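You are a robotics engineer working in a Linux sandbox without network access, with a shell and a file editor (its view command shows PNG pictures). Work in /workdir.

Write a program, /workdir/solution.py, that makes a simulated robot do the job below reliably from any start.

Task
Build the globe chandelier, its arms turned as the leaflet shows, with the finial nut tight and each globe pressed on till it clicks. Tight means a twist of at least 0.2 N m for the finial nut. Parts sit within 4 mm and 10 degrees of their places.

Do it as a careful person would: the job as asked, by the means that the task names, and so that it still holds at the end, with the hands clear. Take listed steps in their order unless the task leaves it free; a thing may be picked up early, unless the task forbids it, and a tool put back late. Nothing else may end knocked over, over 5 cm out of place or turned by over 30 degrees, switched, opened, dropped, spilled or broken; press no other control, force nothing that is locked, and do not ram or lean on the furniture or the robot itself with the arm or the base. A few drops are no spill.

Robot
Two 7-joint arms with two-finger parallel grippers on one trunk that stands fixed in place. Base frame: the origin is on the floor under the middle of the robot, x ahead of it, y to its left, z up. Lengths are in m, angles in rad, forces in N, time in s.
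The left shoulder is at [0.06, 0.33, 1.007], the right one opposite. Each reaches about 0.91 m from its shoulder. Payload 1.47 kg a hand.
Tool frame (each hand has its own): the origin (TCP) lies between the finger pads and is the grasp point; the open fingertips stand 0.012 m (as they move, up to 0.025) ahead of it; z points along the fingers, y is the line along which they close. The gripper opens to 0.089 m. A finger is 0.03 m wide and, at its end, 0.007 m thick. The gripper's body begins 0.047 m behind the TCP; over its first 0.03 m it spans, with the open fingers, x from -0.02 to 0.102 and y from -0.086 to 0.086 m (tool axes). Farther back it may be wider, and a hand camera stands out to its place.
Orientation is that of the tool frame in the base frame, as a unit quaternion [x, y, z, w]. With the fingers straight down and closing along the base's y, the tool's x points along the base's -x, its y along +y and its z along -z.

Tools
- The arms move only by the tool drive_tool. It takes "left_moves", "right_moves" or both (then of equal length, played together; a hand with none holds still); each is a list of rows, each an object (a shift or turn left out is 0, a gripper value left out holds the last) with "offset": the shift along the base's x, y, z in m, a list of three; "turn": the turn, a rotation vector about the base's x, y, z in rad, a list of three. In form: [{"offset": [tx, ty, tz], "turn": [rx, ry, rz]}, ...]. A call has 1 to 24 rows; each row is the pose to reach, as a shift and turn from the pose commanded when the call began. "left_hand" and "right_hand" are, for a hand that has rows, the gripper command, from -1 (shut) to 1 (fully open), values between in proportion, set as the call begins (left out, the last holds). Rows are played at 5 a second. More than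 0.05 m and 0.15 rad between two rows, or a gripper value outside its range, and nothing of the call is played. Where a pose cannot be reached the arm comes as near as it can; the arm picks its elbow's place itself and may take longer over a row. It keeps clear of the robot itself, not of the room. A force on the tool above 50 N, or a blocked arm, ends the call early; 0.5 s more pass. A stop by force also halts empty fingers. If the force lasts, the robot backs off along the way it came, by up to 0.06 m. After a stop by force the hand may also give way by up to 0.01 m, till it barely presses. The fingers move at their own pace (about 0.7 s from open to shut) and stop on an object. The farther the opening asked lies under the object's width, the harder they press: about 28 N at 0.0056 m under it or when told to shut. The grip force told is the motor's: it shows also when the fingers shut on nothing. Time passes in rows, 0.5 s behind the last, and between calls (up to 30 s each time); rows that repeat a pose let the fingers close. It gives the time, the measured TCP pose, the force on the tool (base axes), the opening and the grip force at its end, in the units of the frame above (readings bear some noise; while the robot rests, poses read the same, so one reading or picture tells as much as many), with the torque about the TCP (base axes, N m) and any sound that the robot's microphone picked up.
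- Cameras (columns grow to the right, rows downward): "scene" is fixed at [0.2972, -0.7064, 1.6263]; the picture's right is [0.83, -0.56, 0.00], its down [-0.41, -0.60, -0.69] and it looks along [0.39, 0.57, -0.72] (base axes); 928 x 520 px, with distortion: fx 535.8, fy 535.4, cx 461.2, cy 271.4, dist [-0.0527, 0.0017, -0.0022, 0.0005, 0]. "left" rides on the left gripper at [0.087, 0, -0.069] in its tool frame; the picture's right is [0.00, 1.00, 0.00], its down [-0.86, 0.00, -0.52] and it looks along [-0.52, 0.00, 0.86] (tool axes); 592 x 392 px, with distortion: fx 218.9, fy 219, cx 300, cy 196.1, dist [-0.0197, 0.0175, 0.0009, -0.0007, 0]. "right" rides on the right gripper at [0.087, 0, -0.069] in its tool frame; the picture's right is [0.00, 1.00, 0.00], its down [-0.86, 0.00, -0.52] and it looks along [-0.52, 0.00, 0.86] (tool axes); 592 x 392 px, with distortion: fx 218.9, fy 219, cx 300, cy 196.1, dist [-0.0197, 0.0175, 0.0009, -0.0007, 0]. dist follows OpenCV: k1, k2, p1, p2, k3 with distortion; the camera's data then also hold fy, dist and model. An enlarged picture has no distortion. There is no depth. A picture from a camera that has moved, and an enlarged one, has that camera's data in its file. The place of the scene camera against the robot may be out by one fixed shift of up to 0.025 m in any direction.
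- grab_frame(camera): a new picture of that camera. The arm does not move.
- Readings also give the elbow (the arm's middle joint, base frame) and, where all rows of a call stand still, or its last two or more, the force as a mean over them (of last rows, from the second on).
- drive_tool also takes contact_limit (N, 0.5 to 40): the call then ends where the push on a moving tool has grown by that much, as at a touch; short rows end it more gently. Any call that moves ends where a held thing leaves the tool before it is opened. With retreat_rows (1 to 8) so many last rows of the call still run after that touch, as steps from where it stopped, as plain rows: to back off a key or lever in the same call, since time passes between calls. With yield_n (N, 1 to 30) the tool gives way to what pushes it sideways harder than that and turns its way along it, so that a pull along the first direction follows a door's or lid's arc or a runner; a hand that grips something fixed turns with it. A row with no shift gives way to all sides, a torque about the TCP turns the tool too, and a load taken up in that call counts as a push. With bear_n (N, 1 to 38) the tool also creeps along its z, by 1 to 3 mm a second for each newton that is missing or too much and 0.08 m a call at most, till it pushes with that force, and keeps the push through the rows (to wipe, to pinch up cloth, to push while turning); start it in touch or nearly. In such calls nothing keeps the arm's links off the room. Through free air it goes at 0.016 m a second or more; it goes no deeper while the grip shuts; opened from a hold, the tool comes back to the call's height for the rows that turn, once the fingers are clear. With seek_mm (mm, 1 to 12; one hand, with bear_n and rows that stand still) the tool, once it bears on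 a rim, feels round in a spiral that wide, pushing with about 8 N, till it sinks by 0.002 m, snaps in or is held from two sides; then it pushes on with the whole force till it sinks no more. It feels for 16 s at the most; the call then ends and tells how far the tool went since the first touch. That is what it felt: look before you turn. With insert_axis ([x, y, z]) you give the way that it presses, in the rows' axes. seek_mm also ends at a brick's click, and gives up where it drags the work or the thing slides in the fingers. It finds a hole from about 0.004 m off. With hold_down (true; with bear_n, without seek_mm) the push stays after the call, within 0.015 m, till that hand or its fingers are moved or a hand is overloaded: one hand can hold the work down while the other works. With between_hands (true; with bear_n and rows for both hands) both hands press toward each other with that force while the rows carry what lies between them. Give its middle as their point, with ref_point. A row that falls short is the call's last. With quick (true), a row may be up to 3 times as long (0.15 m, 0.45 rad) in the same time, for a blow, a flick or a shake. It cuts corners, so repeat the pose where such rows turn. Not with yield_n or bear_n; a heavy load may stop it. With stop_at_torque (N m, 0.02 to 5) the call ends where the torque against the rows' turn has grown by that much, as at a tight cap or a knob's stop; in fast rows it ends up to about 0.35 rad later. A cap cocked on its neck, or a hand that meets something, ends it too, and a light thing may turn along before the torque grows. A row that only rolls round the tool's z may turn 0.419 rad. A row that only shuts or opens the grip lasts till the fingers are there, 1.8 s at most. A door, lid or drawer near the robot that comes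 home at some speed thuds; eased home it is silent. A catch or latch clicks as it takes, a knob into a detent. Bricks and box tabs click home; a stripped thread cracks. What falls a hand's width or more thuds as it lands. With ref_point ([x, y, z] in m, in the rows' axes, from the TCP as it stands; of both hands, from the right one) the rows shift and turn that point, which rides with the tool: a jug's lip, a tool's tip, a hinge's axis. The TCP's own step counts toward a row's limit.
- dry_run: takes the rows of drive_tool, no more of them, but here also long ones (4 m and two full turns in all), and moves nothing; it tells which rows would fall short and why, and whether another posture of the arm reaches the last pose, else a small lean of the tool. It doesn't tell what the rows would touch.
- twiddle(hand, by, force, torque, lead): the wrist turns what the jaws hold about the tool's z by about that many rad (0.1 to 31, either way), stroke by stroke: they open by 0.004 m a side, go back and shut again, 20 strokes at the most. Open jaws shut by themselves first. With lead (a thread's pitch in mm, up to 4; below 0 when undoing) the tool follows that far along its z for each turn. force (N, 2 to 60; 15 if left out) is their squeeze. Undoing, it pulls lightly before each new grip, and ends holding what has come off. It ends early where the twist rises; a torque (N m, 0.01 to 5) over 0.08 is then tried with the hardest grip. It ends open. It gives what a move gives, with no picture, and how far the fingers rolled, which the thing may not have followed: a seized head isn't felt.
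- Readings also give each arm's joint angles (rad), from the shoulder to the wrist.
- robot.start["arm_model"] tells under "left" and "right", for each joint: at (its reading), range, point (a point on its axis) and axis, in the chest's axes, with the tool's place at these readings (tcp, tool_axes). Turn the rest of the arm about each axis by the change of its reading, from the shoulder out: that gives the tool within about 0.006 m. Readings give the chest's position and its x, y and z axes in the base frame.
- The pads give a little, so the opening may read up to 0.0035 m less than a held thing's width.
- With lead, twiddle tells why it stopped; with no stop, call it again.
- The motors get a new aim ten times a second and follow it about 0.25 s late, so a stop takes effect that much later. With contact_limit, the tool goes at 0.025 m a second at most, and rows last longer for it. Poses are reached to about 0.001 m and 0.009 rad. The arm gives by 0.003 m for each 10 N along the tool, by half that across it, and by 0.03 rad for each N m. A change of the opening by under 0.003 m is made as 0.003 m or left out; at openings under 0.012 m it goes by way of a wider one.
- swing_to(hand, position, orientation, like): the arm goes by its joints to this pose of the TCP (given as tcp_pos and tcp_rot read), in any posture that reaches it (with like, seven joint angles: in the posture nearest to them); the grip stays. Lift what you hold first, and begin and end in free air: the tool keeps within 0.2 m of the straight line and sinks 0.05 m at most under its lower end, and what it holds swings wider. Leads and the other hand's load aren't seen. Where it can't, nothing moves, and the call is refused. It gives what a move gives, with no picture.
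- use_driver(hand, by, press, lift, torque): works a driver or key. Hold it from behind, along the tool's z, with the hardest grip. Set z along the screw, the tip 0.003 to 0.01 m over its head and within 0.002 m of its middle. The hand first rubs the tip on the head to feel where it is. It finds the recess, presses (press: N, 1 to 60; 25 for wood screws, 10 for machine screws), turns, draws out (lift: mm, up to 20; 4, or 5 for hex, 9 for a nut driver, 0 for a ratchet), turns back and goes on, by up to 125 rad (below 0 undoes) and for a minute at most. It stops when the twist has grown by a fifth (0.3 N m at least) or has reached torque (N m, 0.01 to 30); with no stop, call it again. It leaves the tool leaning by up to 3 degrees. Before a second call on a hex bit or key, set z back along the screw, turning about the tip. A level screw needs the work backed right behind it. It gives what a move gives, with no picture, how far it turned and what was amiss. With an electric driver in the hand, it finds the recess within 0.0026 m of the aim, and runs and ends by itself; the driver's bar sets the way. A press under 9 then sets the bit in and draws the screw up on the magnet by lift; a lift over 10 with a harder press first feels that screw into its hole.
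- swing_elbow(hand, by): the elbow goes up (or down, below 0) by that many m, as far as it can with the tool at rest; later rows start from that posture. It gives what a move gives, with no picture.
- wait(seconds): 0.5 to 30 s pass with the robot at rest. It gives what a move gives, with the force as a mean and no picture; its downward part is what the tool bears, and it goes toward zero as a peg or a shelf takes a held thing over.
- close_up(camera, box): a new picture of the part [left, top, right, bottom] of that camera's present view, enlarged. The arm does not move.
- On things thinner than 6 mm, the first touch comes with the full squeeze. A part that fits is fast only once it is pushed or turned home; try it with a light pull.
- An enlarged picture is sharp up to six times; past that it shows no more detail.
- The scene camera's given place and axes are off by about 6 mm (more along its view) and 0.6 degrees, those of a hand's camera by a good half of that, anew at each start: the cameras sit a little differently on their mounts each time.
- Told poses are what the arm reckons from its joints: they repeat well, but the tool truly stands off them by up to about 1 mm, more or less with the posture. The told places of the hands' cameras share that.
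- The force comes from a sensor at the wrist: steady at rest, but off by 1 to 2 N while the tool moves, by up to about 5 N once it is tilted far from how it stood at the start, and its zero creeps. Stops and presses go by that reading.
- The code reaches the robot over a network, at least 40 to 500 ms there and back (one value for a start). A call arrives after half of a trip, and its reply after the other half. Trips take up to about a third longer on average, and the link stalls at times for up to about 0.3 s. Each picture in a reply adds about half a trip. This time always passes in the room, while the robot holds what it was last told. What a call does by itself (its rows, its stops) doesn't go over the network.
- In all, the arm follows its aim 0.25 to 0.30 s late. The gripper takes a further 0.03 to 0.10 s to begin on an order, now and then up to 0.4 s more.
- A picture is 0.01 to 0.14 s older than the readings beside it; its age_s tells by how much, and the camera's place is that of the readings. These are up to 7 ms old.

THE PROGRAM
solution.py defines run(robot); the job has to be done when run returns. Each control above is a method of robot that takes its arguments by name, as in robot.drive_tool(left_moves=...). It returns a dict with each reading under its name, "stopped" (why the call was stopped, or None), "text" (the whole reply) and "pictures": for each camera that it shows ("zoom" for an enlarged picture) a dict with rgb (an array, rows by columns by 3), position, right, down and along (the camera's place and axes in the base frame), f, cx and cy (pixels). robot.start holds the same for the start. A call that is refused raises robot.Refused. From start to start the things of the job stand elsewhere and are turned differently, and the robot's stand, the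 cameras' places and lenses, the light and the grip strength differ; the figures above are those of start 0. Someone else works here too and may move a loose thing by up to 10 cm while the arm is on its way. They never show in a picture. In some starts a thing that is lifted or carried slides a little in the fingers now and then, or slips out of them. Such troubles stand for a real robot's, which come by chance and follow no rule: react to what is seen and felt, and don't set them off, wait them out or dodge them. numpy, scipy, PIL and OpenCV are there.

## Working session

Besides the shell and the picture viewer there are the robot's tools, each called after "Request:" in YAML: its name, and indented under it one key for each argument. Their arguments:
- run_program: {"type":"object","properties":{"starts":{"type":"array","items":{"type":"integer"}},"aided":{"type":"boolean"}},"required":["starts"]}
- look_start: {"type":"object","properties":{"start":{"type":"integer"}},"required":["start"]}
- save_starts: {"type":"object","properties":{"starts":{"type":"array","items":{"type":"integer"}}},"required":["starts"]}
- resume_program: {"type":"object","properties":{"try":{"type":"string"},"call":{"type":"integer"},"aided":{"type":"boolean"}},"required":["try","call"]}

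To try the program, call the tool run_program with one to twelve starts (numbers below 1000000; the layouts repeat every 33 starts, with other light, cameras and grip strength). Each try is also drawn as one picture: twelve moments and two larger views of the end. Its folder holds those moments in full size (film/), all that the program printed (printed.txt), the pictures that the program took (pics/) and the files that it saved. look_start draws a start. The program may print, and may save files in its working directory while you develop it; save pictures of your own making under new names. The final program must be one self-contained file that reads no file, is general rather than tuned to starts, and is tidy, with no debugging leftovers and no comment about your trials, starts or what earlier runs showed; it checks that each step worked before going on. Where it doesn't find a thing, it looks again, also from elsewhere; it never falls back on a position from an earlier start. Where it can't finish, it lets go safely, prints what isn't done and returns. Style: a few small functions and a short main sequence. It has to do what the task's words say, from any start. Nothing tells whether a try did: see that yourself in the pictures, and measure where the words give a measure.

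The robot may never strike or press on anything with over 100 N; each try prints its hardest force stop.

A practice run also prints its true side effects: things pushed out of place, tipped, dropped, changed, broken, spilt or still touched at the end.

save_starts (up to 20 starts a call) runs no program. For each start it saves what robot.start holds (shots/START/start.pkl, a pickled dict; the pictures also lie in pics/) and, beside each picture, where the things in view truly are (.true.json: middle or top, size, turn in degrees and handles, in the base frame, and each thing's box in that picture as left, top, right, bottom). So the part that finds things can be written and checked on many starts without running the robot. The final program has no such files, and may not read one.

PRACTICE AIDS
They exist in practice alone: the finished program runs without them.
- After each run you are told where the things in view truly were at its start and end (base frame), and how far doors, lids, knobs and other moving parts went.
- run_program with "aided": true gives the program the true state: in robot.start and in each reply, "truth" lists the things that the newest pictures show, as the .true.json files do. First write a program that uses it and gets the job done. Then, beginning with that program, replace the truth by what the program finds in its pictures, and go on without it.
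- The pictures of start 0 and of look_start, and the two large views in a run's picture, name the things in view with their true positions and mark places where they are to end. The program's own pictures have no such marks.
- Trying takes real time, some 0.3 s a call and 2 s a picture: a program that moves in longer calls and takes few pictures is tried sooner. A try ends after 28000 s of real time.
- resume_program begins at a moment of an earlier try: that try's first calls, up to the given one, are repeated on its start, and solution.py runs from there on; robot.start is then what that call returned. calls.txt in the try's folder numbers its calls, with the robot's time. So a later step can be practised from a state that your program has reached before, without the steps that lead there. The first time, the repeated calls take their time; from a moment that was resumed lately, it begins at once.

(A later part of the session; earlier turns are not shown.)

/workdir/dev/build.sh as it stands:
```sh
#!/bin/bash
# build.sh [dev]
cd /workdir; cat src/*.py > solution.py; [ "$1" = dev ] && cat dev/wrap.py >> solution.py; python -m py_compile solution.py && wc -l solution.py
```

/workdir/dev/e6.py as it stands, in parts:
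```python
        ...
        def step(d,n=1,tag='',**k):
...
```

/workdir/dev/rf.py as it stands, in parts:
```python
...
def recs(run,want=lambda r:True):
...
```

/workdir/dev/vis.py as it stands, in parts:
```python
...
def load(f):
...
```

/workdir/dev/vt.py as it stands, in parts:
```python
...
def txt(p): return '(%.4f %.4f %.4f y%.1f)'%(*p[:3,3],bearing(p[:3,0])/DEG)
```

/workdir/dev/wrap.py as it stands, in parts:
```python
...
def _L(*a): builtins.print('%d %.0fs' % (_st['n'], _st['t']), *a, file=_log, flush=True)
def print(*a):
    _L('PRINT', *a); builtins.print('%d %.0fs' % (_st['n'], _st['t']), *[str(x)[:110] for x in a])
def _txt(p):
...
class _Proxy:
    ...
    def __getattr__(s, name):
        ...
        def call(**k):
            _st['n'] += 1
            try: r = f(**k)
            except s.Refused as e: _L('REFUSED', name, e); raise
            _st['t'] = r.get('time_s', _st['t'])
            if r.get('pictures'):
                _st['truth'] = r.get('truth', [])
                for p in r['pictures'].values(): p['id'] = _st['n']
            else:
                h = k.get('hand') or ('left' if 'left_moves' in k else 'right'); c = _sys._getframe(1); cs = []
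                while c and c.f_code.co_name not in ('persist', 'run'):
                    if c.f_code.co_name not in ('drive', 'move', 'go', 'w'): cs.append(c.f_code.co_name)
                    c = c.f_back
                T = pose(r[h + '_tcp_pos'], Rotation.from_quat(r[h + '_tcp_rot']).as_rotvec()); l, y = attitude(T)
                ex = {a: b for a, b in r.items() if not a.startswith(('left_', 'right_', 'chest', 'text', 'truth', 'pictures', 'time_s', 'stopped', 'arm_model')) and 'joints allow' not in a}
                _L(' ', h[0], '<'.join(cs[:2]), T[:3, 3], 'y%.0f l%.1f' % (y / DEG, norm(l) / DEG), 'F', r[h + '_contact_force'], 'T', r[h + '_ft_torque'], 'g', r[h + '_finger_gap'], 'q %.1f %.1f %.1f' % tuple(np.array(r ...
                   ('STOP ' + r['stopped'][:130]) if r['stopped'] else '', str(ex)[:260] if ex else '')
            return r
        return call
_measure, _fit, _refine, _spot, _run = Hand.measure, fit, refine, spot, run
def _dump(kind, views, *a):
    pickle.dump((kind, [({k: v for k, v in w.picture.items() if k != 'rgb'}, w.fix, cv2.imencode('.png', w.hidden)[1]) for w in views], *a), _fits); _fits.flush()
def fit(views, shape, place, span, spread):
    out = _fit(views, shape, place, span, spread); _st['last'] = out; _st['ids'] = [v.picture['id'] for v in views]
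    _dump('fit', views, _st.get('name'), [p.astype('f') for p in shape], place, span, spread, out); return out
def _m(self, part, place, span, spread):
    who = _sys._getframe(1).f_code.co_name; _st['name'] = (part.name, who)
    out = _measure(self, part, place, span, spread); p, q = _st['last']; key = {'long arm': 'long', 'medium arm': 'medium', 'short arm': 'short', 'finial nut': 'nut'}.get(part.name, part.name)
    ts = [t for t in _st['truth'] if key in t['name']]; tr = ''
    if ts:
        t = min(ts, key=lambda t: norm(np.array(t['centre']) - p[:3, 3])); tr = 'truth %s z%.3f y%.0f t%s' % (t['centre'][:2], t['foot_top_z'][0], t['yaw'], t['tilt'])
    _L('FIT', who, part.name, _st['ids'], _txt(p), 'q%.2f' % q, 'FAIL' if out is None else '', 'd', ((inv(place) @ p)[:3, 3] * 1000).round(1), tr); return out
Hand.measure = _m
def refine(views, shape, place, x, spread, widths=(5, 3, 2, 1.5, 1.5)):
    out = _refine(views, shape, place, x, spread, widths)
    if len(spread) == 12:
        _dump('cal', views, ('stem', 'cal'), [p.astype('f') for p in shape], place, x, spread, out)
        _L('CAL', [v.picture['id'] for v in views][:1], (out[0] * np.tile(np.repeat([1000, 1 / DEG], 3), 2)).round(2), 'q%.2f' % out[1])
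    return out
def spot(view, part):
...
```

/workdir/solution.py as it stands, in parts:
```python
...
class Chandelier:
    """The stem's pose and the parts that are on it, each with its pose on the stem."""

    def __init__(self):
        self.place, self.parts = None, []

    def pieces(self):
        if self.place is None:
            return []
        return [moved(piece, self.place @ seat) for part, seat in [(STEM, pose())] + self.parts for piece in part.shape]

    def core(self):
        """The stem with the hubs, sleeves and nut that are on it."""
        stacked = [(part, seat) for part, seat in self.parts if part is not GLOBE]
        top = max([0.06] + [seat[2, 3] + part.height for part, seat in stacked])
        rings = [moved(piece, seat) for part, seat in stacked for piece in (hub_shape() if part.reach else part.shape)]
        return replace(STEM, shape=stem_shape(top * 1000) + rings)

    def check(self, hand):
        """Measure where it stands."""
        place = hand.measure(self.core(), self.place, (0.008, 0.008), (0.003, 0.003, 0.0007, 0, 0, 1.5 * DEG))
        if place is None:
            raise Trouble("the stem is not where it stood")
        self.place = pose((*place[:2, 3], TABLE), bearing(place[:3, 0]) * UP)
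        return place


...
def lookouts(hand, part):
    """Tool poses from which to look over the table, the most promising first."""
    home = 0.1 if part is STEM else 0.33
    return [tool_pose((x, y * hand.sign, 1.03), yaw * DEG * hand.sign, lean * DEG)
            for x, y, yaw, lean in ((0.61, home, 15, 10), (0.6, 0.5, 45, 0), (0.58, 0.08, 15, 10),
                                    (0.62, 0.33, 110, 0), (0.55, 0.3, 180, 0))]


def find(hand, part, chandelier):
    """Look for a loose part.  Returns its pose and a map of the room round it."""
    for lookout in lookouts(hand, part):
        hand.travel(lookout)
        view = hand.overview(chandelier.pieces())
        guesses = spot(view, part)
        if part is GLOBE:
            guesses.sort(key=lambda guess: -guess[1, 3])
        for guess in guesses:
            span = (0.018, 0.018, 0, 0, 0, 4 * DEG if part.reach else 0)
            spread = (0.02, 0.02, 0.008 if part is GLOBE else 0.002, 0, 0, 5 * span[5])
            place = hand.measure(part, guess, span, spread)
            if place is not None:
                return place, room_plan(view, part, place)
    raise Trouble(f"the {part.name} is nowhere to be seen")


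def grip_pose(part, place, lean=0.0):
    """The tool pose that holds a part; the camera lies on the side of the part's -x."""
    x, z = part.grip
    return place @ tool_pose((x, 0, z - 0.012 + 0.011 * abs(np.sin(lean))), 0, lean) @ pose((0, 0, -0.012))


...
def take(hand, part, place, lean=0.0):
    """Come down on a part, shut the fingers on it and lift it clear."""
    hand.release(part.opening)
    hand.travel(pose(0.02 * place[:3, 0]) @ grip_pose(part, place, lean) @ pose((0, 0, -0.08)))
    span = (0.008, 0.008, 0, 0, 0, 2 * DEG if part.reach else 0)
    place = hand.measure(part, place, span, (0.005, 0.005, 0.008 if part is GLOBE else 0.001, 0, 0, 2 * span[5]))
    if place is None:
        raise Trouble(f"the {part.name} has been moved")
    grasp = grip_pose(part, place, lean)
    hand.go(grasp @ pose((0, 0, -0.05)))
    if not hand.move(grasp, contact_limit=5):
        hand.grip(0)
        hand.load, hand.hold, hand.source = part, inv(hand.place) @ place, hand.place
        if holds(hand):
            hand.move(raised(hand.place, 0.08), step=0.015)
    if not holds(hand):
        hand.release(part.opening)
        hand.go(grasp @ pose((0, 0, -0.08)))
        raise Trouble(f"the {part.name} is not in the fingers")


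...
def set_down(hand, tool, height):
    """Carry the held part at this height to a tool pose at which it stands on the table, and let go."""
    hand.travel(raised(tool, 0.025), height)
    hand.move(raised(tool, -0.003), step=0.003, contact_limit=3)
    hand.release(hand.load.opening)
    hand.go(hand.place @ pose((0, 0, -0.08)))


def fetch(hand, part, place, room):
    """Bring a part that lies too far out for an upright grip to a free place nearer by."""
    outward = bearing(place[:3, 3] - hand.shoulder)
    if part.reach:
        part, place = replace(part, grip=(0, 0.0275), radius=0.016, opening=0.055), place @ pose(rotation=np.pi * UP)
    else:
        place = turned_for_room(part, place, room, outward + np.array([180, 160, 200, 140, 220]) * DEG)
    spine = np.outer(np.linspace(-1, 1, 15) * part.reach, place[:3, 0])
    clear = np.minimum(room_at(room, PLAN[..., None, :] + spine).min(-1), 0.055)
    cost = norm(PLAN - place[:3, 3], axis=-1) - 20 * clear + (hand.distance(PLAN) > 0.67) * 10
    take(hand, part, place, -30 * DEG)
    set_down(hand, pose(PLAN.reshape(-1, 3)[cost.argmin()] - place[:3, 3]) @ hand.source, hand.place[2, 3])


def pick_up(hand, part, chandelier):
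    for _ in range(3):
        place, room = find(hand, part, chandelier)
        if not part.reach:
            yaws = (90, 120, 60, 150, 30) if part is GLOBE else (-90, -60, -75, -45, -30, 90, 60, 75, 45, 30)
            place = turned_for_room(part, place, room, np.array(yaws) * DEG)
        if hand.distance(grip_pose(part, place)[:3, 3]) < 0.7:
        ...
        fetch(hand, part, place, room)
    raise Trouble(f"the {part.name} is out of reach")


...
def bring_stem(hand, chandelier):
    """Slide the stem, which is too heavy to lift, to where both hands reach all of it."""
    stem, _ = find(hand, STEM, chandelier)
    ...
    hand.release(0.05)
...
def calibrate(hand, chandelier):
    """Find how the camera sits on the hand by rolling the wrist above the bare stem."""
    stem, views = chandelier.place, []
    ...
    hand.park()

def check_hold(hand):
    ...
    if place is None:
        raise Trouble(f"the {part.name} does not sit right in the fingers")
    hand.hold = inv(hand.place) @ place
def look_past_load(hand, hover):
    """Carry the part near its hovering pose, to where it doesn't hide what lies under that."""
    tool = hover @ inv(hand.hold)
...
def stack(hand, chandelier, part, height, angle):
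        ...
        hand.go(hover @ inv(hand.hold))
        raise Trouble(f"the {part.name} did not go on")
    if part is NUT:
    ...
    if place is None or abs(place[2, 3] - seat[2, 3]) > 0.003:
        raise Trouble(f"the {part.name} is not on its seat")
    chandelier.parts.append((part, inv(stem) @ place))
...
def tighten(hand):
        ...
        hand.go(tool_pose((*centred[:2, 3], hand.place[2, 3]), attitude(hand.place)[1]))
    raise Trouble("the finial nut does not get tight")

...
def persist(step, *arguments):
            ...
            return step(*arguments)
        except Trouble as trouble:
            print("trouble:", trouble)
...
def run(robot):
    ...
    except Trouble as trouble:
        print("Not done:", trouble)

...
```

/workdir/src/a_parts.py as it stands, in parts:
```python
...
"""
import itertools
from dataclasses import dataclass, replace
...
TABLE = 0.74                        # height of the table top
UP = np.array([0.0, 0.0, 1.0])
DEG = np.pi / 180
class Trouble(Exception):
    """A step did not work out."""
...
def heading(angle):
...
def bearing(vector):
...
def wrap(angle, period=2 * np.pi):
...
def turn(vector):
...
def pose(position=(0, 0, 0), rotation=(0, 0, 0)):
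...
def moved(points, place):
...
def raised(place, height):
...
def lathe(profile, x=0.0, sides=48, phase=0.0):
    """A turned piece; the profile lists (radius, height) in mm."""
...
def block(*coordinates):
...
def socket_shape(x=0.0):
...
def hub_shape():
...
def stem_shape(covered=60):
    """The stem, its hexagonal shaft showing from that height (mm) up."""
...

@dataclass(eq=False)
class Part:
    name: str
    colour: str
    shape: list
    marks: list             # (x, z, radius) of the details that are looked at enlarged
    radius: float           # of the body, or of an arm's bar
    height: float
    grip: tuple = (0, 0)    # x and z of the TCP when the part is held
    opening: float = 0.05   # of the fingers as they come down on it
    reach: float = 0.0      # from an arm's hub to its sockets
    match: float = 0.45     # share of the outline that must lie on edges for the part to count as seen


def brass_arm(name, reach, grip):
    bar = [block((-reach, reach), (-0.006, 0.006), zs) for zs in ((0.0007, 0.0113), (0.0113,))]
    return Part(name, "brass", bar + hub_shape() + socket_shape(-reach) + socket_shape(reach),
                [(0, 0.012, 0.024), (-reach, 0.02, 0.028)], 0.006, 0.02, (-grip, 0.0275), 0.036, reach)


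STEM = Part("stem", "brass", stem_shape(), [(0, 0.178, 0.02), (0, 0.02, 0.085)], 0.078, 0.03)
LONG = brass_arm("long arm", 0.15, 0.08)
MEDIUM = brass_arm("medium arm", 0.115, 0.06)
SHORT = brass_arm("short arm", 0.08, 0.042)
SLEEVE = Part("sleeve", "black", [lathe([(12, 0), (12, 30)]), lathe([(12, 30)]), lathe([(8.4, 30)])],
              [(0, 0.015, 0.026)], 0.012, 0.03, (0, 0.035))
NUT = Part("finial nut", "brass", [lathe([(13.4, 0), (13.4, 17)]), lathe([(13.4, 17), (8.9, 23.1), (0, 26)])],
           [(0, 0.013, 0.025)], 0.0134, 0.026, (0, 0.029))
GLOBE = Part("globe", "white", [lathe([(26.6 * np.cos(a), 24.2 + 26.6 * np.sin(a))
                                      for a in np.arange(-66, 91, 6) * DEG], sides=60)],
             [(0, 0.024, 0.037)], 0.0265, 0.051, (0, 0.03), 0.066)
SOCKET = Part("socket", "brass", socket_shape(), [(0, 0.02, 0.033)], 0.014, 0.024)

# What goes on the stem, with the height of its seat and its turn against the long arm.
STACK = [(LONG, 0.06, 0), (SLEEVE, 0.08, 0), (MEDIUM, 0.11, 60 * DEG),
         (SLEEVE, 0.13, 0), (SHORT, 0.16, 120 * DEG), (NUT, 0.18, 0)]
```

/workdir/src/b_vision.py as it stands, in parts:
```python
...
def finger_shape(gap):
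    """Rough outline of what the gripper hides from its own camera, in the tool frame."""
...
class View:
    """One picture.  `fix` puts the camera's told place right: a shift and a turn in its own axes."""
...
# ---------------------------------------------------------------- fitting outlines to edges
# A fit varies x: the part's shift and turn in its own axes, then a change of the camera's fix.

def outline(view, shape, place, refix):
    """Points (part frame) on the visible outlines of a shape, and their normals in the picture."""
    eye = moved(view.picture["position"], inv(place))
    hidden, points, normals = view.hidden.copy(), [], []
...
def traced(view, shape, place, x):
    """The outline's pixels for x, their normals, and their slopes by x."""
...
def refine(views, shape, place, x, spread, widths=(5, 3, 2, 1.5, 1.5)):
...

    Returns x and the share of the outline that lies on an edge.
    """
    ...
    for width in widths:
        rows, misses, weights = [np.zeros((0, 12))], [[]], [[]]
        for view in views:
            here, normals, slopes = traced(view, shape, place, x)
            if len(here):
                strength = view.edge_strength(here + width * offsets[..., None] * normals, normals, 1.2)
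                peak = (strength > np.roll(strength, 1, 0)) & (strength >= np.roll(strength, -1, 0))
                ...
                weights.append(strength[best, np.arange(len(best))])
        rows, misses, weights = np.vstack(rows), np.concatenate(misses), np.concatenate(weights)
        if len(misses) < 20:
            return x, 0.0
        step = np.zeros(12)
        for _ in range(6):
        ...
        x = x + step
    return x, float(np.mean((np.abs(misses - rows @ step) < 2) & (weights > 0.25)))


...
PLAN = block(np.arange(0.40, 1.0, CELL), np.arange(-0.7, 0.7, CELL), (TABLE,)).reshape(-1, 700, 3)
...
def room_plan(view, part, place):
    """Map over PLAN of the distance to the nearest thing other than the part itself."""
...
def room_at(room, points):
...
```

View /workdir/runs/013_start3/film.png

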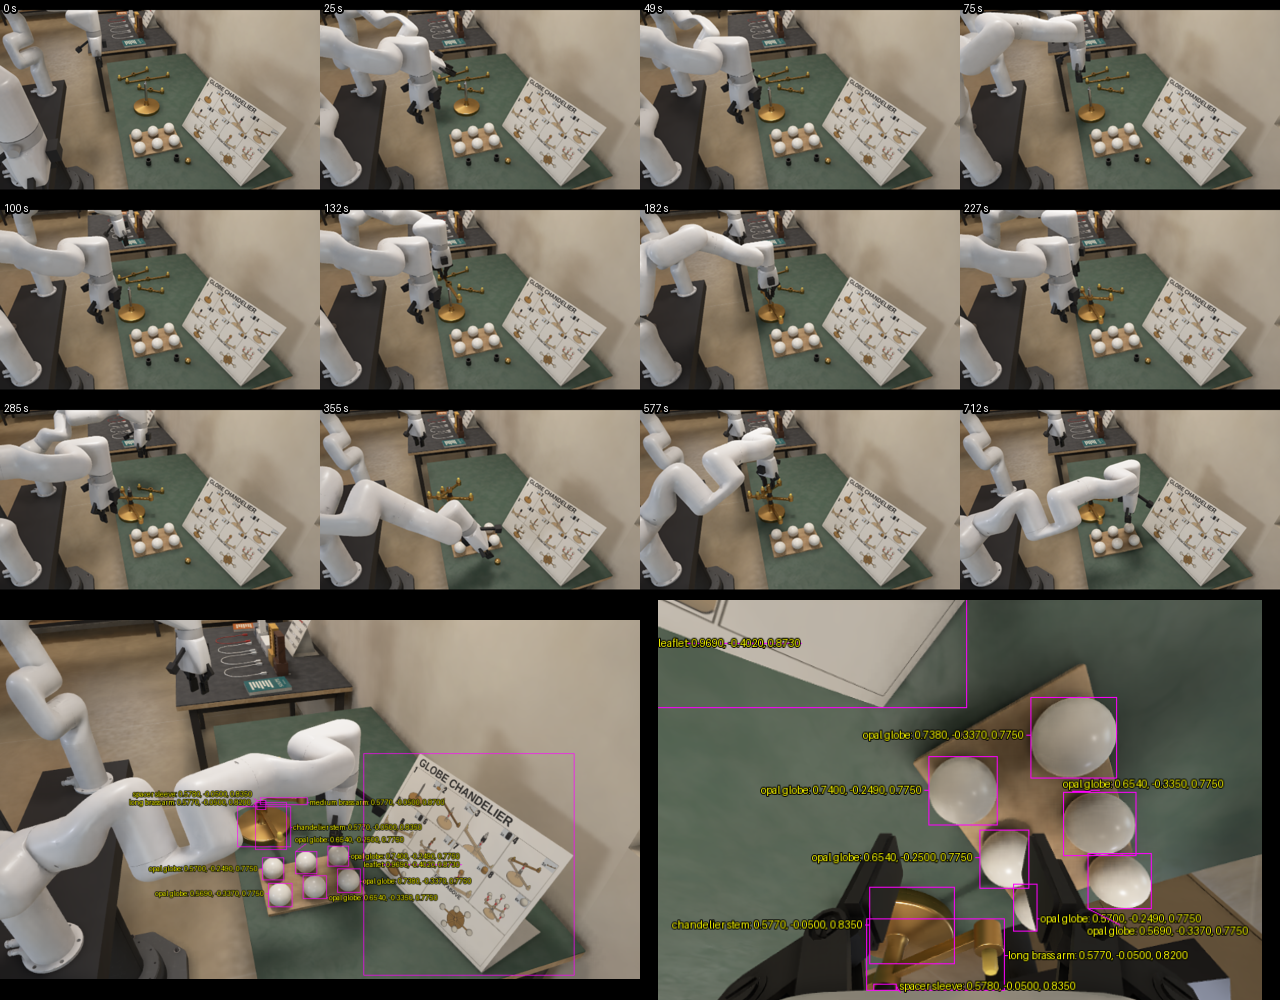

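```bash
cd /workdir
python - <<'EOF'
p='src/a_parts.py'; s=open(p).read()
a=s.index("@dataclass(eq=False)")
s=s[:a]+'''@dataclass(eq=False)
class Part:
    name: str
    colour: str
    shape: list
    marks: list             # (x, z, radius) of the details that are looked at enlarged
    radius: float           # of the body, or of an arm's bar
    height: float
    grip: tuple = (0, 0)    # x and z of the TCP when the part is held
    opening: float = 0.05   # of the fingers as they come down on it
    entry: float = 0.028    # how far it must sink from 5 mm above its peg to be on it
    reach: float = 0.0      # from an arm's hub to its sockets
    play: tuple = (0, 0)    # how far its height and yaw may lie off a first guess


def brass_arm(name, reach, grip):
    bar = [block(np.linspace(-reach, reach, 15), (-0.006, 0.006), zs) for zs in ((0.0007, 0.0113), (0.0113,))]
    return Part(name, "brass", bar + hub_shape() + socket_shape(-reach) + socket_shape(reach),
                [(0, 0.012, 0.024), (-reach, 0.02, 0.028)], 0.006, 0.02, (-grip, 0.0275), 0.036,
                reach=reach, play=(0, 4 * DEG))


STEM = Part("stem", "brass", stem_shape(), [(0, 0.178, 0.02), (0, 0.02, 0.085)], 0.078, 0.03, play=(0, 30 * DEG))
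LONG = brass_arm("long arm", 0.15, 0.08)
MEDIUM = brass_arm("medium arm", 0.115, 0.06)
SHORT = brass_arm("short arm", 0.08, 0.042)
SLEEVE = Part("sleeve", "black", [lathe([(12, 0), (12, 30)]), lathe([(12, 30)]), lathe([(8.4, 30)])],
              [(0, 0.015, 0.026)], 0.012, 0.03, (0, 0.035))
NUT = Part("finial nut", "brass", [lathe([(13.4, 0), (13.4, 17)]), lathe([(13.4, 17), (8.9, 23.1), (0, 26)])],
           [(0, 0.013, 0.025)], 0.0134, 0.026, (0, 0.029), entry=0.005)
GLOBE = Part("globe", "white", [lathe([(27.05 * np.cos(a), 24.2 + 27.05 * np.sin(a))
                                      for a in np.arange(-66, 91, 6) * DEG], sides=60)],
             [(0, 0.024, 0.037)], 0.0265, 0.051, (0, 0.03), 0.066, entry=0.008, play=(0.012, 0))
SOCKET = Part("socket", "brass", socket_shape(), [(0, 0.02, 0.033)], 0.014, 0.024)

# The leaflet's steps: each part with its seat in the stem's frame.  A globe's x points at the stem.
STACK = [(part, pose(height * UP, (180 + angle) * DEG * UP)) for part, height, angle in (
    (LONG, 0.06, 0), (SLEEVE, 0.08, 0), (MEDIUM, 0.11, 60), (SLEEVE, 0.13, 0), (SHORT, 0.16, 120), (NUT, 0.18, 0))]
GLOBES = [(GLOBE, seat @ pose(rotation=side * UP) @ pose((-arm.reach, 0, SOCKET.height)))
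          for arm, seat in STACK if arm.reach for side in (0, np.pi)]


'''
open(p,'w').write(s)

p='src/b_vision.py'; s=open(p).read()
s=s.replace("Returns x and the share of the outline that lies on an edge.","Returns x and the share of the outline that lies on an edge, in the view where that is least.")
s=s.replace("""        rows, misses, weights = [np.zeros((0, 12))], [[]], [[]]
        for view in views:
            here, normals, slopes = traced(view, shape, place, x)
            if len(here):
""","""        rows, misses, weights = [], [], []
        for view in views:
            here, normals, slopes = traced(view, shape, place, x)
            if len(here) > 30:
""")
s=s.replace("""        rows, misses, weights = np.vstack(rows), np.concatenate(misses), np.concatenate(weights)
        if len(misses) < 20:
            return x, 0.0
""","""        if not rows:
            return x, 0.0
        ends = np.cumsum([len(row) for row in rows[:-1]], dtype=int)
        rows, misses, weights = np.vstack(rows), np.concatenate(misses), np.concatenate(weights)
""")
s=s.replace("""    return x, float(np.mean((np.abs(misses - rows @ step) < 2) & (weights > 0.25)))
""","""    on_edge = (np.abs(misses - rows @ step) < 2) & (weights > 0.25)
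    return x, min(share.mean() for share in np.split(on_edge, ends))
""")
s=s.replace("""# A fit varies x: the part's shift and turn in its own axes, then a change of the camera's fix.
""","""# A fit varies x: the part's shift and turn in its own axes, then a change of the camera's fix.

MATCH = 0.45        # share of an outline that must lie on edges for the part to count as seen

""")
open(p,'w').write(s)
EOF
cat > src/c_hand.py <<'EOF'
# ---------------------------------------------------------------- the hands

CAMERA = pose((0.087, 0, -0.069), (0, -31 * DEG, 0)) @ pose(rotation=90 * DEG * UP)     # in the tool frame
TRAVEL = 1.015                                  # height at which a hand and its load clear the chandelier
POSTURE = [-0.3, 0.3, 0.3, 1.9, 0.0, 1.4]       # joint angles from which an arm reaches all of the table


def tool_pose(position, yaw, lean=0.0):
    """Fingers down with the camera behind them, as seen along `yaw`; a lean points them ahead."""
    return pose(position, yaw * UP) @ pose(rotation=(0, np.pi - lean, 0))


def attitude(tool):
    """A tool's lean from upright (as a rotation vector) and its yaw."""
    lean = np.cross(-UP, tool[:3, 2])
    lean *= np.arctan2(norm(lean), -tool[2, 2]) / (norm(lean) + 1e-12)
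    return lean, bearing(-turn(-lean) @ tool[:3, 0])


def backed(tool, distance):
    return tool @ pose((0, 0, -distance))


def clearance(tool, points):
    """How far the gripper's body stays from the points as it comes down to a pose."""
    x, y, z = moved(points, inv(tool)).T
    return min(np.max([low - x, x - 0.105, np.abs(y) - 0.086, z - end], axis=0).min()
               for low, end in ((-0.02, -0.047), (-0.075, -0.105)))


class Hand:
    def __init__(self, robot, side):
        self.robot, self.side, self.sign = robot, side, 1 if side == "left" else -1
        self.shoulder = np.array([0.06, 0.33 * self.sign, 1.007])
        self.lens = robot.start["pictures"][side]
        self.fix = np.zeros(6)
        self.load, self.hold = None, None       # the part in the fingers and its pose in the tool frame
        self.source = None                      # the tool pose at which that part was taken
        self.note(robot.start)

    def note(self, reply):
        position, rotation, self.force, self.gap, self.joints = (
            np.array(reply[f"{self.side}_{key}"])
            for key in ("tcp_pos", "tcp_rot", "contact_force", "finger_gap", "joint angles"))
        self.place = self.aim = pose(position, Rotation.from_quat(rotation).as_rotvec())
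        self.clicked = "snap" in reply["text"]
        return reply["stopped"]

    def order(self, control, **arguments):
        """Call one of the robot's controls.  Returns why it stopped early, if it did."""
        try:
            return self.note(getattr(self.robot, control)(**arguments))
        except self.robot.Refused as refusal:
            raise Trouble(f"the {self.side} hand's order was refused: {refusal}") from None

    def drive(self, rows, **options):
        return self.order("drive_tool", **{f"{self.side}_moves": rows}, **options)

    def grip(self, opening):
        self.drive([{"offset": [0, 0, 0]}], **{f"{self.side}_hand": min(opening / 0.089, 1) * 2 - 1})

    def release(self, opening=0.089):
        self.grip(opening)
        self.load = None

    def holds(self):
        return self.load is not None and abs(self.gap - 2 * self.load.radius) < 0.004

    def nudge(self, height):
        """Raise the commanded pose by this much; against a firm thing that changes the push."""
        count = int(abs(height) / 0.01) + 1
        return self.drive([{"offset": [0, 0, height * (k + 1) / count]} for k in range(count)])

    def move(self, goal, step=0.035, spin=None, **options):
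        """Go straight to a tool pose, turning the short way or by `spin`.  Returns why it stopped early."""
        start, (lean, yaw), (end_lean, end_yaw) = self.aim[:3, 3], attitude(self.aim), attitude(goal)
        spin = wrap(end_yaw - yaw) if spin is None else spin
        way = goal[:3, 3] - start
        count = int(max(norm(way) / step, (abs(spin) + norm(end_lean - lean)) / 0.14)) + 1
        path = [(start + s * way, turn(lean + s * (end_lean - lean)) @ tool_pose(UP, yaw + s * spin)[:3, :3])
                for s in np.linspace(0, 1, count + 1)]
        for k in range(0, count, 22):
            origin, axes = path[k]
            rows = [{"offset": list(point - origin), "turn": list(Rotation.from_matrix(turned @ axes.T).as_rotvec())}
                    for point, turned in path[k + 1:k + 23]]
            stopped = self.drive(rows, **options)
            if stopped:
                return stopped
        if self.is_at(goal):        # rows count from the commanded pose, round which the readings scatter
            self.aim = 0.7 * goal + 0.3 * self.place
        return None

    def is_at(self, goal):
        return norm(self.place[:3, 3] - goal[:3, 3]) < 0.004 and norm(self.place[:3, :3] - goal[:3, :3]) < 0.05

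    def go(self, goal, **options):
        stopped = self.move(goal, **options)
        if stopped:
            raise Trouble(f"the {self.side} hand {stopped}")

    def distance(self, point):
        """Level distance from the shoulder."""
        return norm((point - self.shoulder)[..., :2], axis=-1)

    def twist(self, tool):
        """Roughly the wrist joint's angle at this pose, from its end stop."""
        return self.sign * (attitude(tool)[1] - bearing(tool[:3, 3] - self.shoulder))

    def aloft(self, tool, height=TRAVEL):
        """The pose above this one at travelling height, drawn in as far as the arm's reach needs."""
        high = raised(tool, max(height - tool[2, 3], 0))
        wrist = backed(high, 0.247)[:3, 3]
        excess = self.distance(wrist) - 0.076 - np.sqrt(0.635 ** 2 - (wrist - self.shoulder)[2] ** 2)
        return pose(-max(excess, 0) * heading(bearing(wrist - self.shoulder))) @ high

    def travel(self, goal, height=TRAVEL):
        """Go up, across and down to a pose, turning the way that keeps the wrist off its stop."""
        if self.place[2, 3] < height - 0.005:
            self.go(self.aloft(self.place, height))
        over, joint = self.aloft(goal, height), self.joints[6] + np.pi
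        now = joint + wrap(self.twist(self.place) - joint)
        then = (self.twist(goal) + 10 * DEG) % (2 * np.pi) - 10 * DEG
        short = wrap(attitude(goal)[1] - attitude(self.place)[1])
        if not self.is_at(over):
            self.go(over, spin=short + 2 * np.pi * round((self.sign * (then - now) - short) / (2 * np.pi)))
        if not self.is_at(over):
            self.swing(over)
        if not self.is_at(goal):
            self.go(goal)

    def swing(self, goal):
        self.order("swing_to", hand=self.side, position=list(goal[:3, 3]),
                   orientation=list(Rotation.from_matrix(goal[:3, :3]).as_quat()),
                   like=POSTURE + [wrap(self.twist(goal) - np.pi)])

    def park(self):
        """Get out of the other hand's way and set the elbow right, which drifts as the arm works."""
        rest = tool_pose((0.46, 0.36 * self.sign, 1.03), 45 * DEG * self.sign)
        self.travel(rest)
        if abs(self.joints[0]) > 0.3:
            self.swing(rest)

    def view(self, picture, blind):
        fingers = [moved(piece, self.place) for piece in finger_shape(self.gap)]
        return View(picture, self.fix, fingers + blind)

    def overview(self, blind):
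        return self.view(self.robot.grab_frame(camera=self.side)["pictures"][self.side], blind)

    def close_ups(self, part, place, margin):
        """Enlarged pictures of a part's marks, as far as they lie in the camera's field."""
        lens, views, held = self.lens, [], []
        if self.load not in (None, part):
            held = [moved(piece, self.place @ self.hold) for piece in self.load.shape]
        for x, z, radius in part.marks:
            point = moved((x, 0, z), inv(self.place @ CAMERA) @ place)
            depth = max(point[2], 0.01)
            middle = point[:2] / depth * lens["f"] + (lens["cx"], lens["cy"])
            half = (radius + margin) * norm(point) / depth ** 2 * lens["f"] * np.array([1.4, 1])
            box = np.clip([middle - half, middle + half], 0, lens["rgb"].shape[1::-1]).astype(int)
            if point[2] > 0.03 and np.all(box[1] - box[0] > 0.8 * half):
                reply = self.robot.close_up(camera=self.side, box=box.ravel().tolist())
                views.append(self.view(reply["pictures"]["zoom"], held))
        return views

    def measure(self, part, place, span, spread):
        """The part's pose near `place`; see `search` and `refine` for the span and the spread."""
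        place, match = fit(self.close_ups(part, place, max(span[:3])), part.shape, place, span, spread)
        if match < MATCH:
            raise Trouble(f"the {part.name} is not where it should be")
        return place


EOF
cat > src/d_steps.py <<'EOF'
# ---------------------------------------------------------------- the chandelier

SPOT = pose((0.57, -0.05, TABLE), 100 * DEG * UP)     # where both hands reach it; x along the long arm


class Chandelier:
    """The stem's pose and the parts that are on it, each with its pose on the stem."""

    def __init__(self):
        self.place, self.parts = None, []

    def pieces(self):
        if self.place is None:
            return []
        return [moved(piece, self.place @ seat) for part, seat in [(STEM, pose())] + self.parts for piece in part.shape]

    def core(self):
        """The stem with the hubs, sleeves and nut that are on it."""
        stacked = [(part, seat) for part, seat in self.parts if part is not GLOBE]
        top = max([0.06] + [seat[2, 3] + part.height for part, seat in stacked])
        rings = [moved(piece, seat) for part, seat in stacked for piece in (hub_shape() if part.reach else part.shape)]
        return replace(STEM, shape=stem_shape(top * 1000) + rings)

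    def stands_at(self, place):
        self.place = pose((*place[:2, 3], TABLE), bearing(place[:3, 0]) * UP)

    def sight(self, hand, part, seat):
        """Measure where a part's seat is, as this hand sees it from here."""
        if part is GLOBE:
            socket = raised(self.place @ seat, -SOCKET.height)
            return raised(hand.measure(SOCKET, socket, (0.012, 0.012), (0.008, 0.008, 0.001)), SOCKET.height)
        stem = hand.measure(self.core(), self.place, (0.008, 0.008), (0.003, 0.003, 0.0007, 0, 0, 1.5 * DEG))
        self.stands_at(stem)
        return stem @ seat


# ---------------------------------------------------------------- finding and picking up

def lookouts(hand, part):
    """Tool poses from which to look over the table, the most promising first."""
    stands = [(0.6, 0.33, 20), (0.6, 0.04, 0), (0.6, 0.5, 45), (0.62, 0.33, 110), (0.55, 0.3, 180)]
    return [tool_pose((x, y * hand.sign, 1.03), yaw * DEG * hand.sign) for x, y, yaw in stands[part is STEM:]]


def locate(hand, part, guess, slack):
    """Measure a loose part that stands within `slack` of a guess."""
    height, yaw = part.play
    return hand.measure(part, guess, (slack, slack, height, 0, 0, yaw), (slack, slack, height + 0.0015, 0, 0, 3 * yaw))


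def find(hand, part, chandelier):
    """Look for a loose part.  Returns its pose and a map of the room round it."""
    hand.release()
    for lookout in lookouts(hand, part):
        hand.travel(lookout)
        view = hand.overview(chandelier.pieces())
        guesses = spot(view, part)
        if part is GLOBE:       # first those that the finished arms would overhang
            guesses.sort(key=lambda guess: norm((guess - chandelier.place)[:2, 3]))
        for guess in guesses:
            with suppress(Trouble):
                place = locate(hand, part, guess, 0.018)
                return place, room_plan(view, part, place)
    raise Trouble(f"the {part.name} is nowhere to be seen")


def grip_pose(part, place, lean=0.0):
    """The tool pose that holds a part; the camera lies on the side of the part's -x."""
    x, z = part.grip
    return backed(place @ tool_pose((x, 0, z - 0.012 + 0.011 * abs(np.sin(lean))), 0, lean), 0.012)


def turned_for_room(part, place, yaws, room, chandelier):
    """The pose of a round part, turned to the first of the yaws that leaves the gripper most room."""
    fingers = block((-0.015, 0, 0.015), np.outer((-1, 1), part.opening / 2 + np.array([0.004, 0.014])).ravel(), (0,))
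    obstacles = np.vstack(chandelier.pieces())

    def freedom(option):
        return (np.minimum(room_at(room, moved(fingers, option)), 0.02).mean()
                + min(clearance(grip_pose(part, option), obstacles), 0.01))

    return max((pose(place[:3, 3], yaw * UP) for yaw in yaws), key=freedom)


def take(hand, part, place, lean=0.0):
    """Come down on a part, shut the fingers on it and lift it clear."""
    hand.release(part.opening)
    hand.travel(pose(0.02 * place[:3, 0]) @ backed(grip_pose(part, place, lean), 0.08))
    place = locate(hand, part, place, 0.008)
    grasp = grip_pose(part, place, lean)
    hand.go(backed(grasp, 0.05))
    if not hand.move(grasp, contact_limit=5):
        hand.grip(0)
        hand.load, hand.hold, hand.source = part, inv(hand.place) @ place, hand.place
    if hand.holds():
        hand.move(raised(hand.place, 0.08), step=0.015)
    if not hand.holds():
        hand.release(part.opening)
        hand.go(backed(grasp, 0.08))
        raise Trouble(f"the {part.name} is not in the fingers")


def set_down(hand, tool, height=TRAVEL):
    """Carry the held part at this height to a tool pose at which it stands on the table, and let go."""
    hand.travel(raised(tool, 0.03), height)
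    hand.move(raised(tool, -0.003), step=0.003, contact_limit=3)
    hand.release(hand.load.opening)
    hand.go(backed(hand.place, 0.08))


def fetch(hand, part, place, room, chandelier):
    """Bring a part that lies too far out for an upright grip to a free place nearer by."""
    if part.reach:
        part, place = replace(part, grip=(0, 0.0275), radius=0.016, opening=0.055), place @ pose(rotation=np.pi * UP)
    else:
        yaws = bearing(hand.shoulder - place[:3, 3]) + np.array([0, -20, 20, -40, 40]) * DEG
        place = turned_for_room(part, place, yaws, room, chandelier)
    spine = np.outer(np.linspace(-1, 1, 15) * part.reach, place[:3, 0])
    clear = np.minimum(room_at(room, PLAN[..., None, :] + spine).min(-1), 0.055)
    cost = norm(PLAN - place[:3, 3], axis=-1) - 20 * clear + (hand.distance(PLAN) > 0.67) * 10
    take(hand, part, place, -30 * DEG)
    way = (PLAN.reshape(-1, 3)[cost.argmin()] - place[:3, 3])
    set_down(hand, pose(way) @ hand.source, hand.place[2, 3])


def pick_up(hand, part, chandelier):
    for _ in range(3):
        place, room = find(hand, part, chandelier)
        if not part.reach:      # the camera keeps to the near side, away from the leaflet
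            yaws = (90, 60, 30) if part is GLOBE else (-90, -75, -60, -45, -30, 90, 75, 60, 45, 30)
            place = turned_for_room(part, place, np.array(yaws) * DEG, room, chandelier)
        if hand.distance(grip_pose(part, place)[:3, 3]) < 0.7:
            return take(hand, part, place)
        fetch(hand, part, place, room, chandelier)
    raise Trouble(f"the {part.name} is out of reach")


# ---------------------------------------------------------------- the stem

def bring_stem(hand, chandelier):
    """Slide the stem, which is too heavy to lift, to where both hands reach all of it."""
    stem, _ = find(hand, STEM, chandelier)
    stem = pose(stem[:3, 3], (wrap(bearing(stem[:3, 0]) - 85 * DEG, 60 * DEG) + 85 * DEG) * UP)
    by_flats = tool_pose(0.11 * UP, -90 * DEG, 50 * DEG)
    hand.release(STEM.opening)
    hand.travel(backed(stem @ by_flats, 0.1))
    grasp = locate(hand, replace(STEM, play=(0, 5 * DEG)), stem, 0.008) @ by_flats
    hand.go(backed(grasp, 0.06))
    unloaded = hand.force[2]
    if not hand.move(grasp, contact_limit=6):
        hand.grip(0)
    if abs(hand.gap - 0.0145) < 0.003:
        lift = 0.0
        while unloaded - hand.force[2] < 9 and lift < 0.015:        # bear part of its weight
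            hand.nudge(0.0015)
            lift += 0.0015
        hand.move(raised(SPOT @ by_flats, hand.place[2, 3] - TABLE - by_flats[2, 3]), step=0.008)
        hand.nudge(-lift)
    hand.release(STEM.opening)
    hand.go(backed(hand.place, 0.08))
    chandelier.stands_at(locate(hand, replace(STEM, play=(0, 12 * DEG)), SPOT, 0.012))


def calibrate(hand, chandelier):
    """Find how the camera sits on the hand by rolling the wrist above the bare stem."""
    stem, views = chandelier.place, []
    outward = bearing(stem[:3, 3] - hand.shoulder)
    position = stem[:3, 3] + (TRAVEL - TABLE) * UP - 0.04 * heading(outward)
    hand.release()
    for twist in (45, 135, 225, 315):
        hand.travel(tool_pose(position, outward + twist * DEG * hand.sign))
        views += hand.close_ups(STEM, stem, 0.008)
    spread = [0.005, 0.005, 0, 0.003, 0.003, 0.1] + [0.003] * 3 + [0.007] * 3
    x, _ = refine(views, STEM.shape[:1], stem, np.zeros(12), spread, (10, 6, 3, 2))
    x, match = refine(views, STEM.shape, stem, x, spread, (8, 5, 3, 2, 1.5, 1.5))
    if match < MATCH:
        raise Trouble("the stem is not where it stood")
    hand.fix = hand.fix + x[6:]
    chandelier.stands_at(stem @ pose(x[:3], x[3:6]))
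    hand.park()


# ---------------------------------------------------------------- mounting the parts

def check_hold(hand):
    """Measure how the part sits in the fingers, where it may have slid and, if it is an arm, sagged."""
    part, swivel = hand.load, 0 if hand.load is GLOBE else DEG
    spread = (0.003, 0.0005, 0.003, 0.5 * swivel, 3 * swivel, 0.5 * DEG if part.reach else 0)
    pivot, best, best_match = pose((part.grip[0], 0, 0.006)), None, MATCH
    views = hand.close_ups(part, hand.place @ hand.hold, 0.012)
    for sag in (0, 3, 6, 9) if part.reach else (0,):
        guess = hand.place @ hand.hold @ pivot @ pose(rotation=(0, sag * DEG, 0)) @ inv(pivot)
        place, match = fit(views, part.shape, guess, (0.005, 0, 0.006, 0, 2 * DEG if part.reach else 0), spread)
        if match > best_match:
            best, best_match = place, match
    if best is None or not hand.holds():
        raise Trouble(f"the {part.name} does not sit right in the fingers")
    hand.hold = inv(hand.place) @ best


def look_past_load(hand, hover):
    """Carry the part near its hovering pose, to where it doesn't hide what lies under that."""
    tool = hover @ inv(hand.hold)
    yaw = attitude(tool)[1]
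    sides = (0.045, -0.045) if hand.load.reach else (0,)
    spots = [hover[:3, 3] + 0.03 * heading(yaw) + side * heading(yaw + np.pi / 2) for side in sides]
    hand.travel(tool_pose((*min(spots, key=hand.distance)[:2], tool[2, 3] + 0.012), yaw))


def lower(hand, hover, depth):
    """Lower the held part from its hovering pose onto its peg, giving way where it rubs."""
    part, start, reached, before = hand.load, hover @ inv(hand.hold), 0.0, -1.0
    hand.go(start)
    while before + 0.001 < reached < depth - 0.002 and hand.holds():
        hand.move(raised(hand.aim, reached - depth), step=0.004, contact_limit=6)
        before, reached = reached, start[2, 3] - hand.place[2, 3]
    if reached < part.entry:
        hand.go(start, step=0.005)
        raise Trouble(f"the {part.name} did not go on")


def tighten(hand):
    """Screw the nut down till the twist rises to 0.35 N m."""
    axis = hand.place[:2, 3]
    for _ in range(6):
        if hand.order("twiddle", hand=hand.side, by=31, force=15, torque=0.35, lead=1.25):
            return
        hand.go(tool_pose((*axis, hand.place[2, 3]), attitude(hand.place)[1]))
    raise Trouble("the finial nut does not get tight")


def put_on(hand, chandelier, part, seat):
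    """Bring the held part down on its seat and let go."""
    rise = 0.022 if part is GLOBE else 0.195 - seat[2, 3]       # 5 mm above the peg or the stem's tip
    look_past_load(hand, raised(chandelier.place @ seat, rise))
    hover = raised(chandelier.sight(hand, part, seat), rise)
    check_hold(hand)
    lower(hand, hover, min(rise + 0.002, 0.082 if part is SLEEVE else 1))      # deeper, the palm would meet the stem
    if part is NUT:
        tighten(hand)
    hand.release(part.opening)


def seen_on_seat(hand, chandelier, part, seat):
    """Look, from two sides if need be, whether the part is on its seat; if so, note that."""
    place, yaw = chandelier.place @ seat, 4 * DEG if part.reach else 0
    slack = 0.01 if part is GLOBE else 0.002
    for roll in (0, 40 * DEG):
        with suppress(Trouble):
            hand.travel(hand.aloft(raised(grip_pose(part, place), 0.07) @ pose(rotation=-roll * hand.sign * UP)))
            found = hand.measure(part, place, (slack, slack * (not yaw), 0.006, 0, 0, yaw), (slack, slack, 0.005, 0, 0, yaw))
            if abs(found[2, 3] - place[2, 3]) < (0.008 if part is GLOBE else 0.0035):
                chandelier.parts.append((part, inv(chandelier.place) @ raised(found, place[2, 3] - found[2, 3])))
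                return True
    return False


def mount(hand, chandelier, part, seat):
    """Put a part on the chandelier; one that is lost on the way is looked for again."""
    if part is GLOBE and abs(wrap(hand.twist(grip_pose(part, chandelier.place @ seat)))) < 25 * DEG:
        seat = seat @ pose(rotation=45 * DEG * hand.sign * UP)
    if not hand.load:
        pick_up(hand, part, chandelier)
    try:
        put_on(hand, chandelier, part, seat)
    except Trouble:
        if hand.holds():
            raise
        hand.release(part.opening)
    if not seen_on_seat(hand, chandelier, part, seat):
        raise Trouble(f"the {part.name} is not on its seat")
    hand.park()


# ---------------------------------------------------------------- pressing the globes on

def touch_globe(hand, globe):
    """Rest the shut fingertips on top of a globe.  Returns how far it stands above its seat."""
    tool = raised(grip_pose(GLOBE, globe), GLOBE.height + 0.025 - GLOBE.grip[1])
    hand.release(0)
    hand.travel(raised(tool, 0.015))
    if not hand.move(raised(tool, -0.008), step=0.002, contact_limit=3):
        raise Trouble("there is no globe under the fingers")
    return hand.place[2, 3] - tool[2, 3]


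def press_globe(hand):
    """Push on till the globe clicks, then ease off to a light push."""
    rest, pushed = hand.force[2], 0.0
    while not hand.clicked and hand.force[2] - rest < 38 and pushed < 0.04:
        hand.nudge(-0.002)
        pushed += 0.002
    clicked = hand.clicked
    hand.nudge(pushed - 0.006)
    return clicked


def press_globes(left, right, chandelier):
    globes = [chandelier.place @ seat for part, seat in chandelier.parts if part is GLOBE]
    for hand, globe in zip((left, right), globes):
        print("stands", touch_globe(hand, globe))
    left.nudge(-0.004)
    print("click", press_globe(right), press_globe(left))
    left.nudge(0.02)
    right.nudge(0.02)
    print("stands", touch_globe(left, globes[0]), touch_globe(right, globes[1]))
    left.park()
    for globe in globes[2:]:
        print("stands", touch_globe(right, globe))
        print("click", press_globe(right))
        right.nudge(0.015)
        print("stands", touch_globe(right, globe))


# ---------------------------------------------------------------- the job

def stand_clear(hand, keep_load=False):
    """Put back what the hand holds, unless it is to keep it, and park it."""
    if hand.holds() and not keep_load:
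        set_down(hand, hand.source)
    elif hand.load and not hand.holds():
        hand.release(hand.load.opening)
    hand.park()


def persist(step, hand, *arguments):
    """Try a step several times; after every second failure a held part is gripped afresh."""
    for attempt in range(7):
        try:
            return step(hand, *arguments)
        except Trouble as trouble:
            print("trouble:", trouble)
            with suppress(Trouble):
                stand_clear(hand, keep_load=attempt % 2 == 0)
    return step(hand, *arguments)


def run(robot):
    left, right, chandelier = Hand(robot, "left"), Hand(robot, "right"), Chandelier()
    try:
        for hand in (right, left):
            hand.park()
        persist(bring_stem, left, chandelier)
        for hand in (left, right):
            persist(calibrate, hand, chandelier)
        for part, seat in STACK + GLOBES:
            persist(mount, left if part.reach else right, chandelier, part, seat)
        press_globes(left, right, chandelier)
    except Trouble as trouble:
        print("Not done:", trouble)
    for hand in (left, right):
        with suppress(Trouble):
            stand_clear(hand)
EOF
sed -i 's/^import itertools$/import itertools\nfrom contextlib import suppress/' src/a_parts.py
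python - <<'EOF'
p='/workdir/dev/wrap.py'; s=open(p).read()
a=s.index("def fit(views"); b=s.index("def refine(")
s=s[:a]+'''def fit(views, shape, place, span, spread):
    out = _fit(views, shape, place, span, spread); p, q = out; c = _sys._getframe(1); part = c.f_locals['part']
    while c.f_code.co_name in ('measure', 'locate'): c = c.f_back
    who = c.f_code.co_name; key = {'long arm': 'long', 'medium arm': 'medium', 'short arm': 'short', 'finial nut': 'nut'}.get(part.name, part.name)
    _dump('fit', views, (part.name, who), [p.astype('f') for p in shape], place, span, spread, out)
    ts = [t for t in _st['truth'] if key in t['name']]; tr = ''
    if ts:
        t = min(ts, key=lambda t: norm(np.array(t['centre']) - p[:3, 3])); tr = 'truth %s z%.3f y%.0f t%s' % (t['centre'][:2], t['foot_top_z'][0], t['yaw'], t['tilt'])
    _L('FIT', who, part.name, [v.picture['id'] for v in views], _txt(p), 'q%.2f' % q, 'FAIL' if q < MATCH else '', 'd', ((inv(place) @ p)[:3, 3] * 1000).round(1), tr); return out
'''+s[b:]
s=s.replace("_measure, _fit, _refine, _spot, _run = Hand.measure, fit,","_fit, _refine, _spot, _run = fit,")
s=s.replace("not in ('drive', 'move', 'go', 'w')","not in ('order', 'drive', 'move', 'go', 'nudge')")
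s=s.replace("*[str(x)[:110] for x in a])","*[('%.4f' % x if isinstance(x, float) else str(x)[:90]) for x in a])")
open(p,'w').write(s)
EOF
dev/build.sh dev; python -m pyflakes solution.py 2>/dev/null | head; cd dev && cat > refit.py <<'EOF'
# refit logged fits with the present code: refit.py run...
from rf import *
for run in sys.argv[1:]:
    for r in recs(run,lambda r:r['kind']=='fit' and r['name'][1] in('find',)):
        sh=[np.array(p,float) for p in r['rest'][0]]; t=time.time(); span,spread=r['rest'][2:4]
        if r['name'][0]=='stem': span,spread=(.018,.018,0,0,0,30*DEG),(.018,.018,.0015,0,0,90*DEG)
        elif r['name'][0]=='globe': sh,span,spread=GLOBE.shape,(.018,.018,.012),(.018,.018,.0135)
        else: continue
        pl,q=fit(r['views'],sh,r['rest'][1],span,spread); print(run,r['name'],txt(pl),'%.2f'%q,'%.1fs'%(time.time()-t))
EOF
python refit.py 010_start0 013_start0 013_start1 013_start2 013_start3
```

```text
931 solution.py
010_start0 ('stem', 'find') (0.7387 0.0415 0.7417 y-12.6) 0.89 0.5s
010_start0 ('globe', 'find') (0.6526 -0.2488 0.7505 y0.0) 1.00 0.1s
013_start0 ('stem', 'find') (0.7385 0.0417 0.7414 y-12.5) 0.90 0.4s
013_start0 ('globe', 'find') (0.6521 -0.2484 0.7505 y0.0) 1.00 0.1s
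013_start1 ('stem', 'find') (0.6771 -0.0048 0.7396 y2.8) 0.80 0.4s
013_start2 ('stem', 'find') (0.7011 -0.0436 0.7397 y-29.3) 0.82 0.4s
013_start3 ('stem', 'find') (0.6695 -0.0218 0.7406 y-23.4) 0.92 0.4s
013_start3 ('globe', 'find') (0.7379 -0.2490 0.7521 y0.0) 1.00 0.1s
```

```bash
cd /workdir && python - <<'EOF'
p='src/d_steps.py'; s=open(p).read()
s=s.replace("""        if hand.holds():
            raise
        hand.release(part.opening)
    if not seen""","""        if hand.holds() or part is NUT:
            raise
        hand.release(part.opening)      # it left the fingers, maybe onto its peg
    if not seen""")
s=s.replace("""        if hand.order("twiddle", hand=hand.side, by=31, force=15, torque=0.35, lead=1.25):
""","""        if "torque" in (hand.order("twiddle", hand=hand.side, by=31, force=15, torque=0.35, lead=1.25) or ""):
""")
open(p,'w').write(s)
EOF
dev/build.sh dev
```

```text
931 solution.py
```

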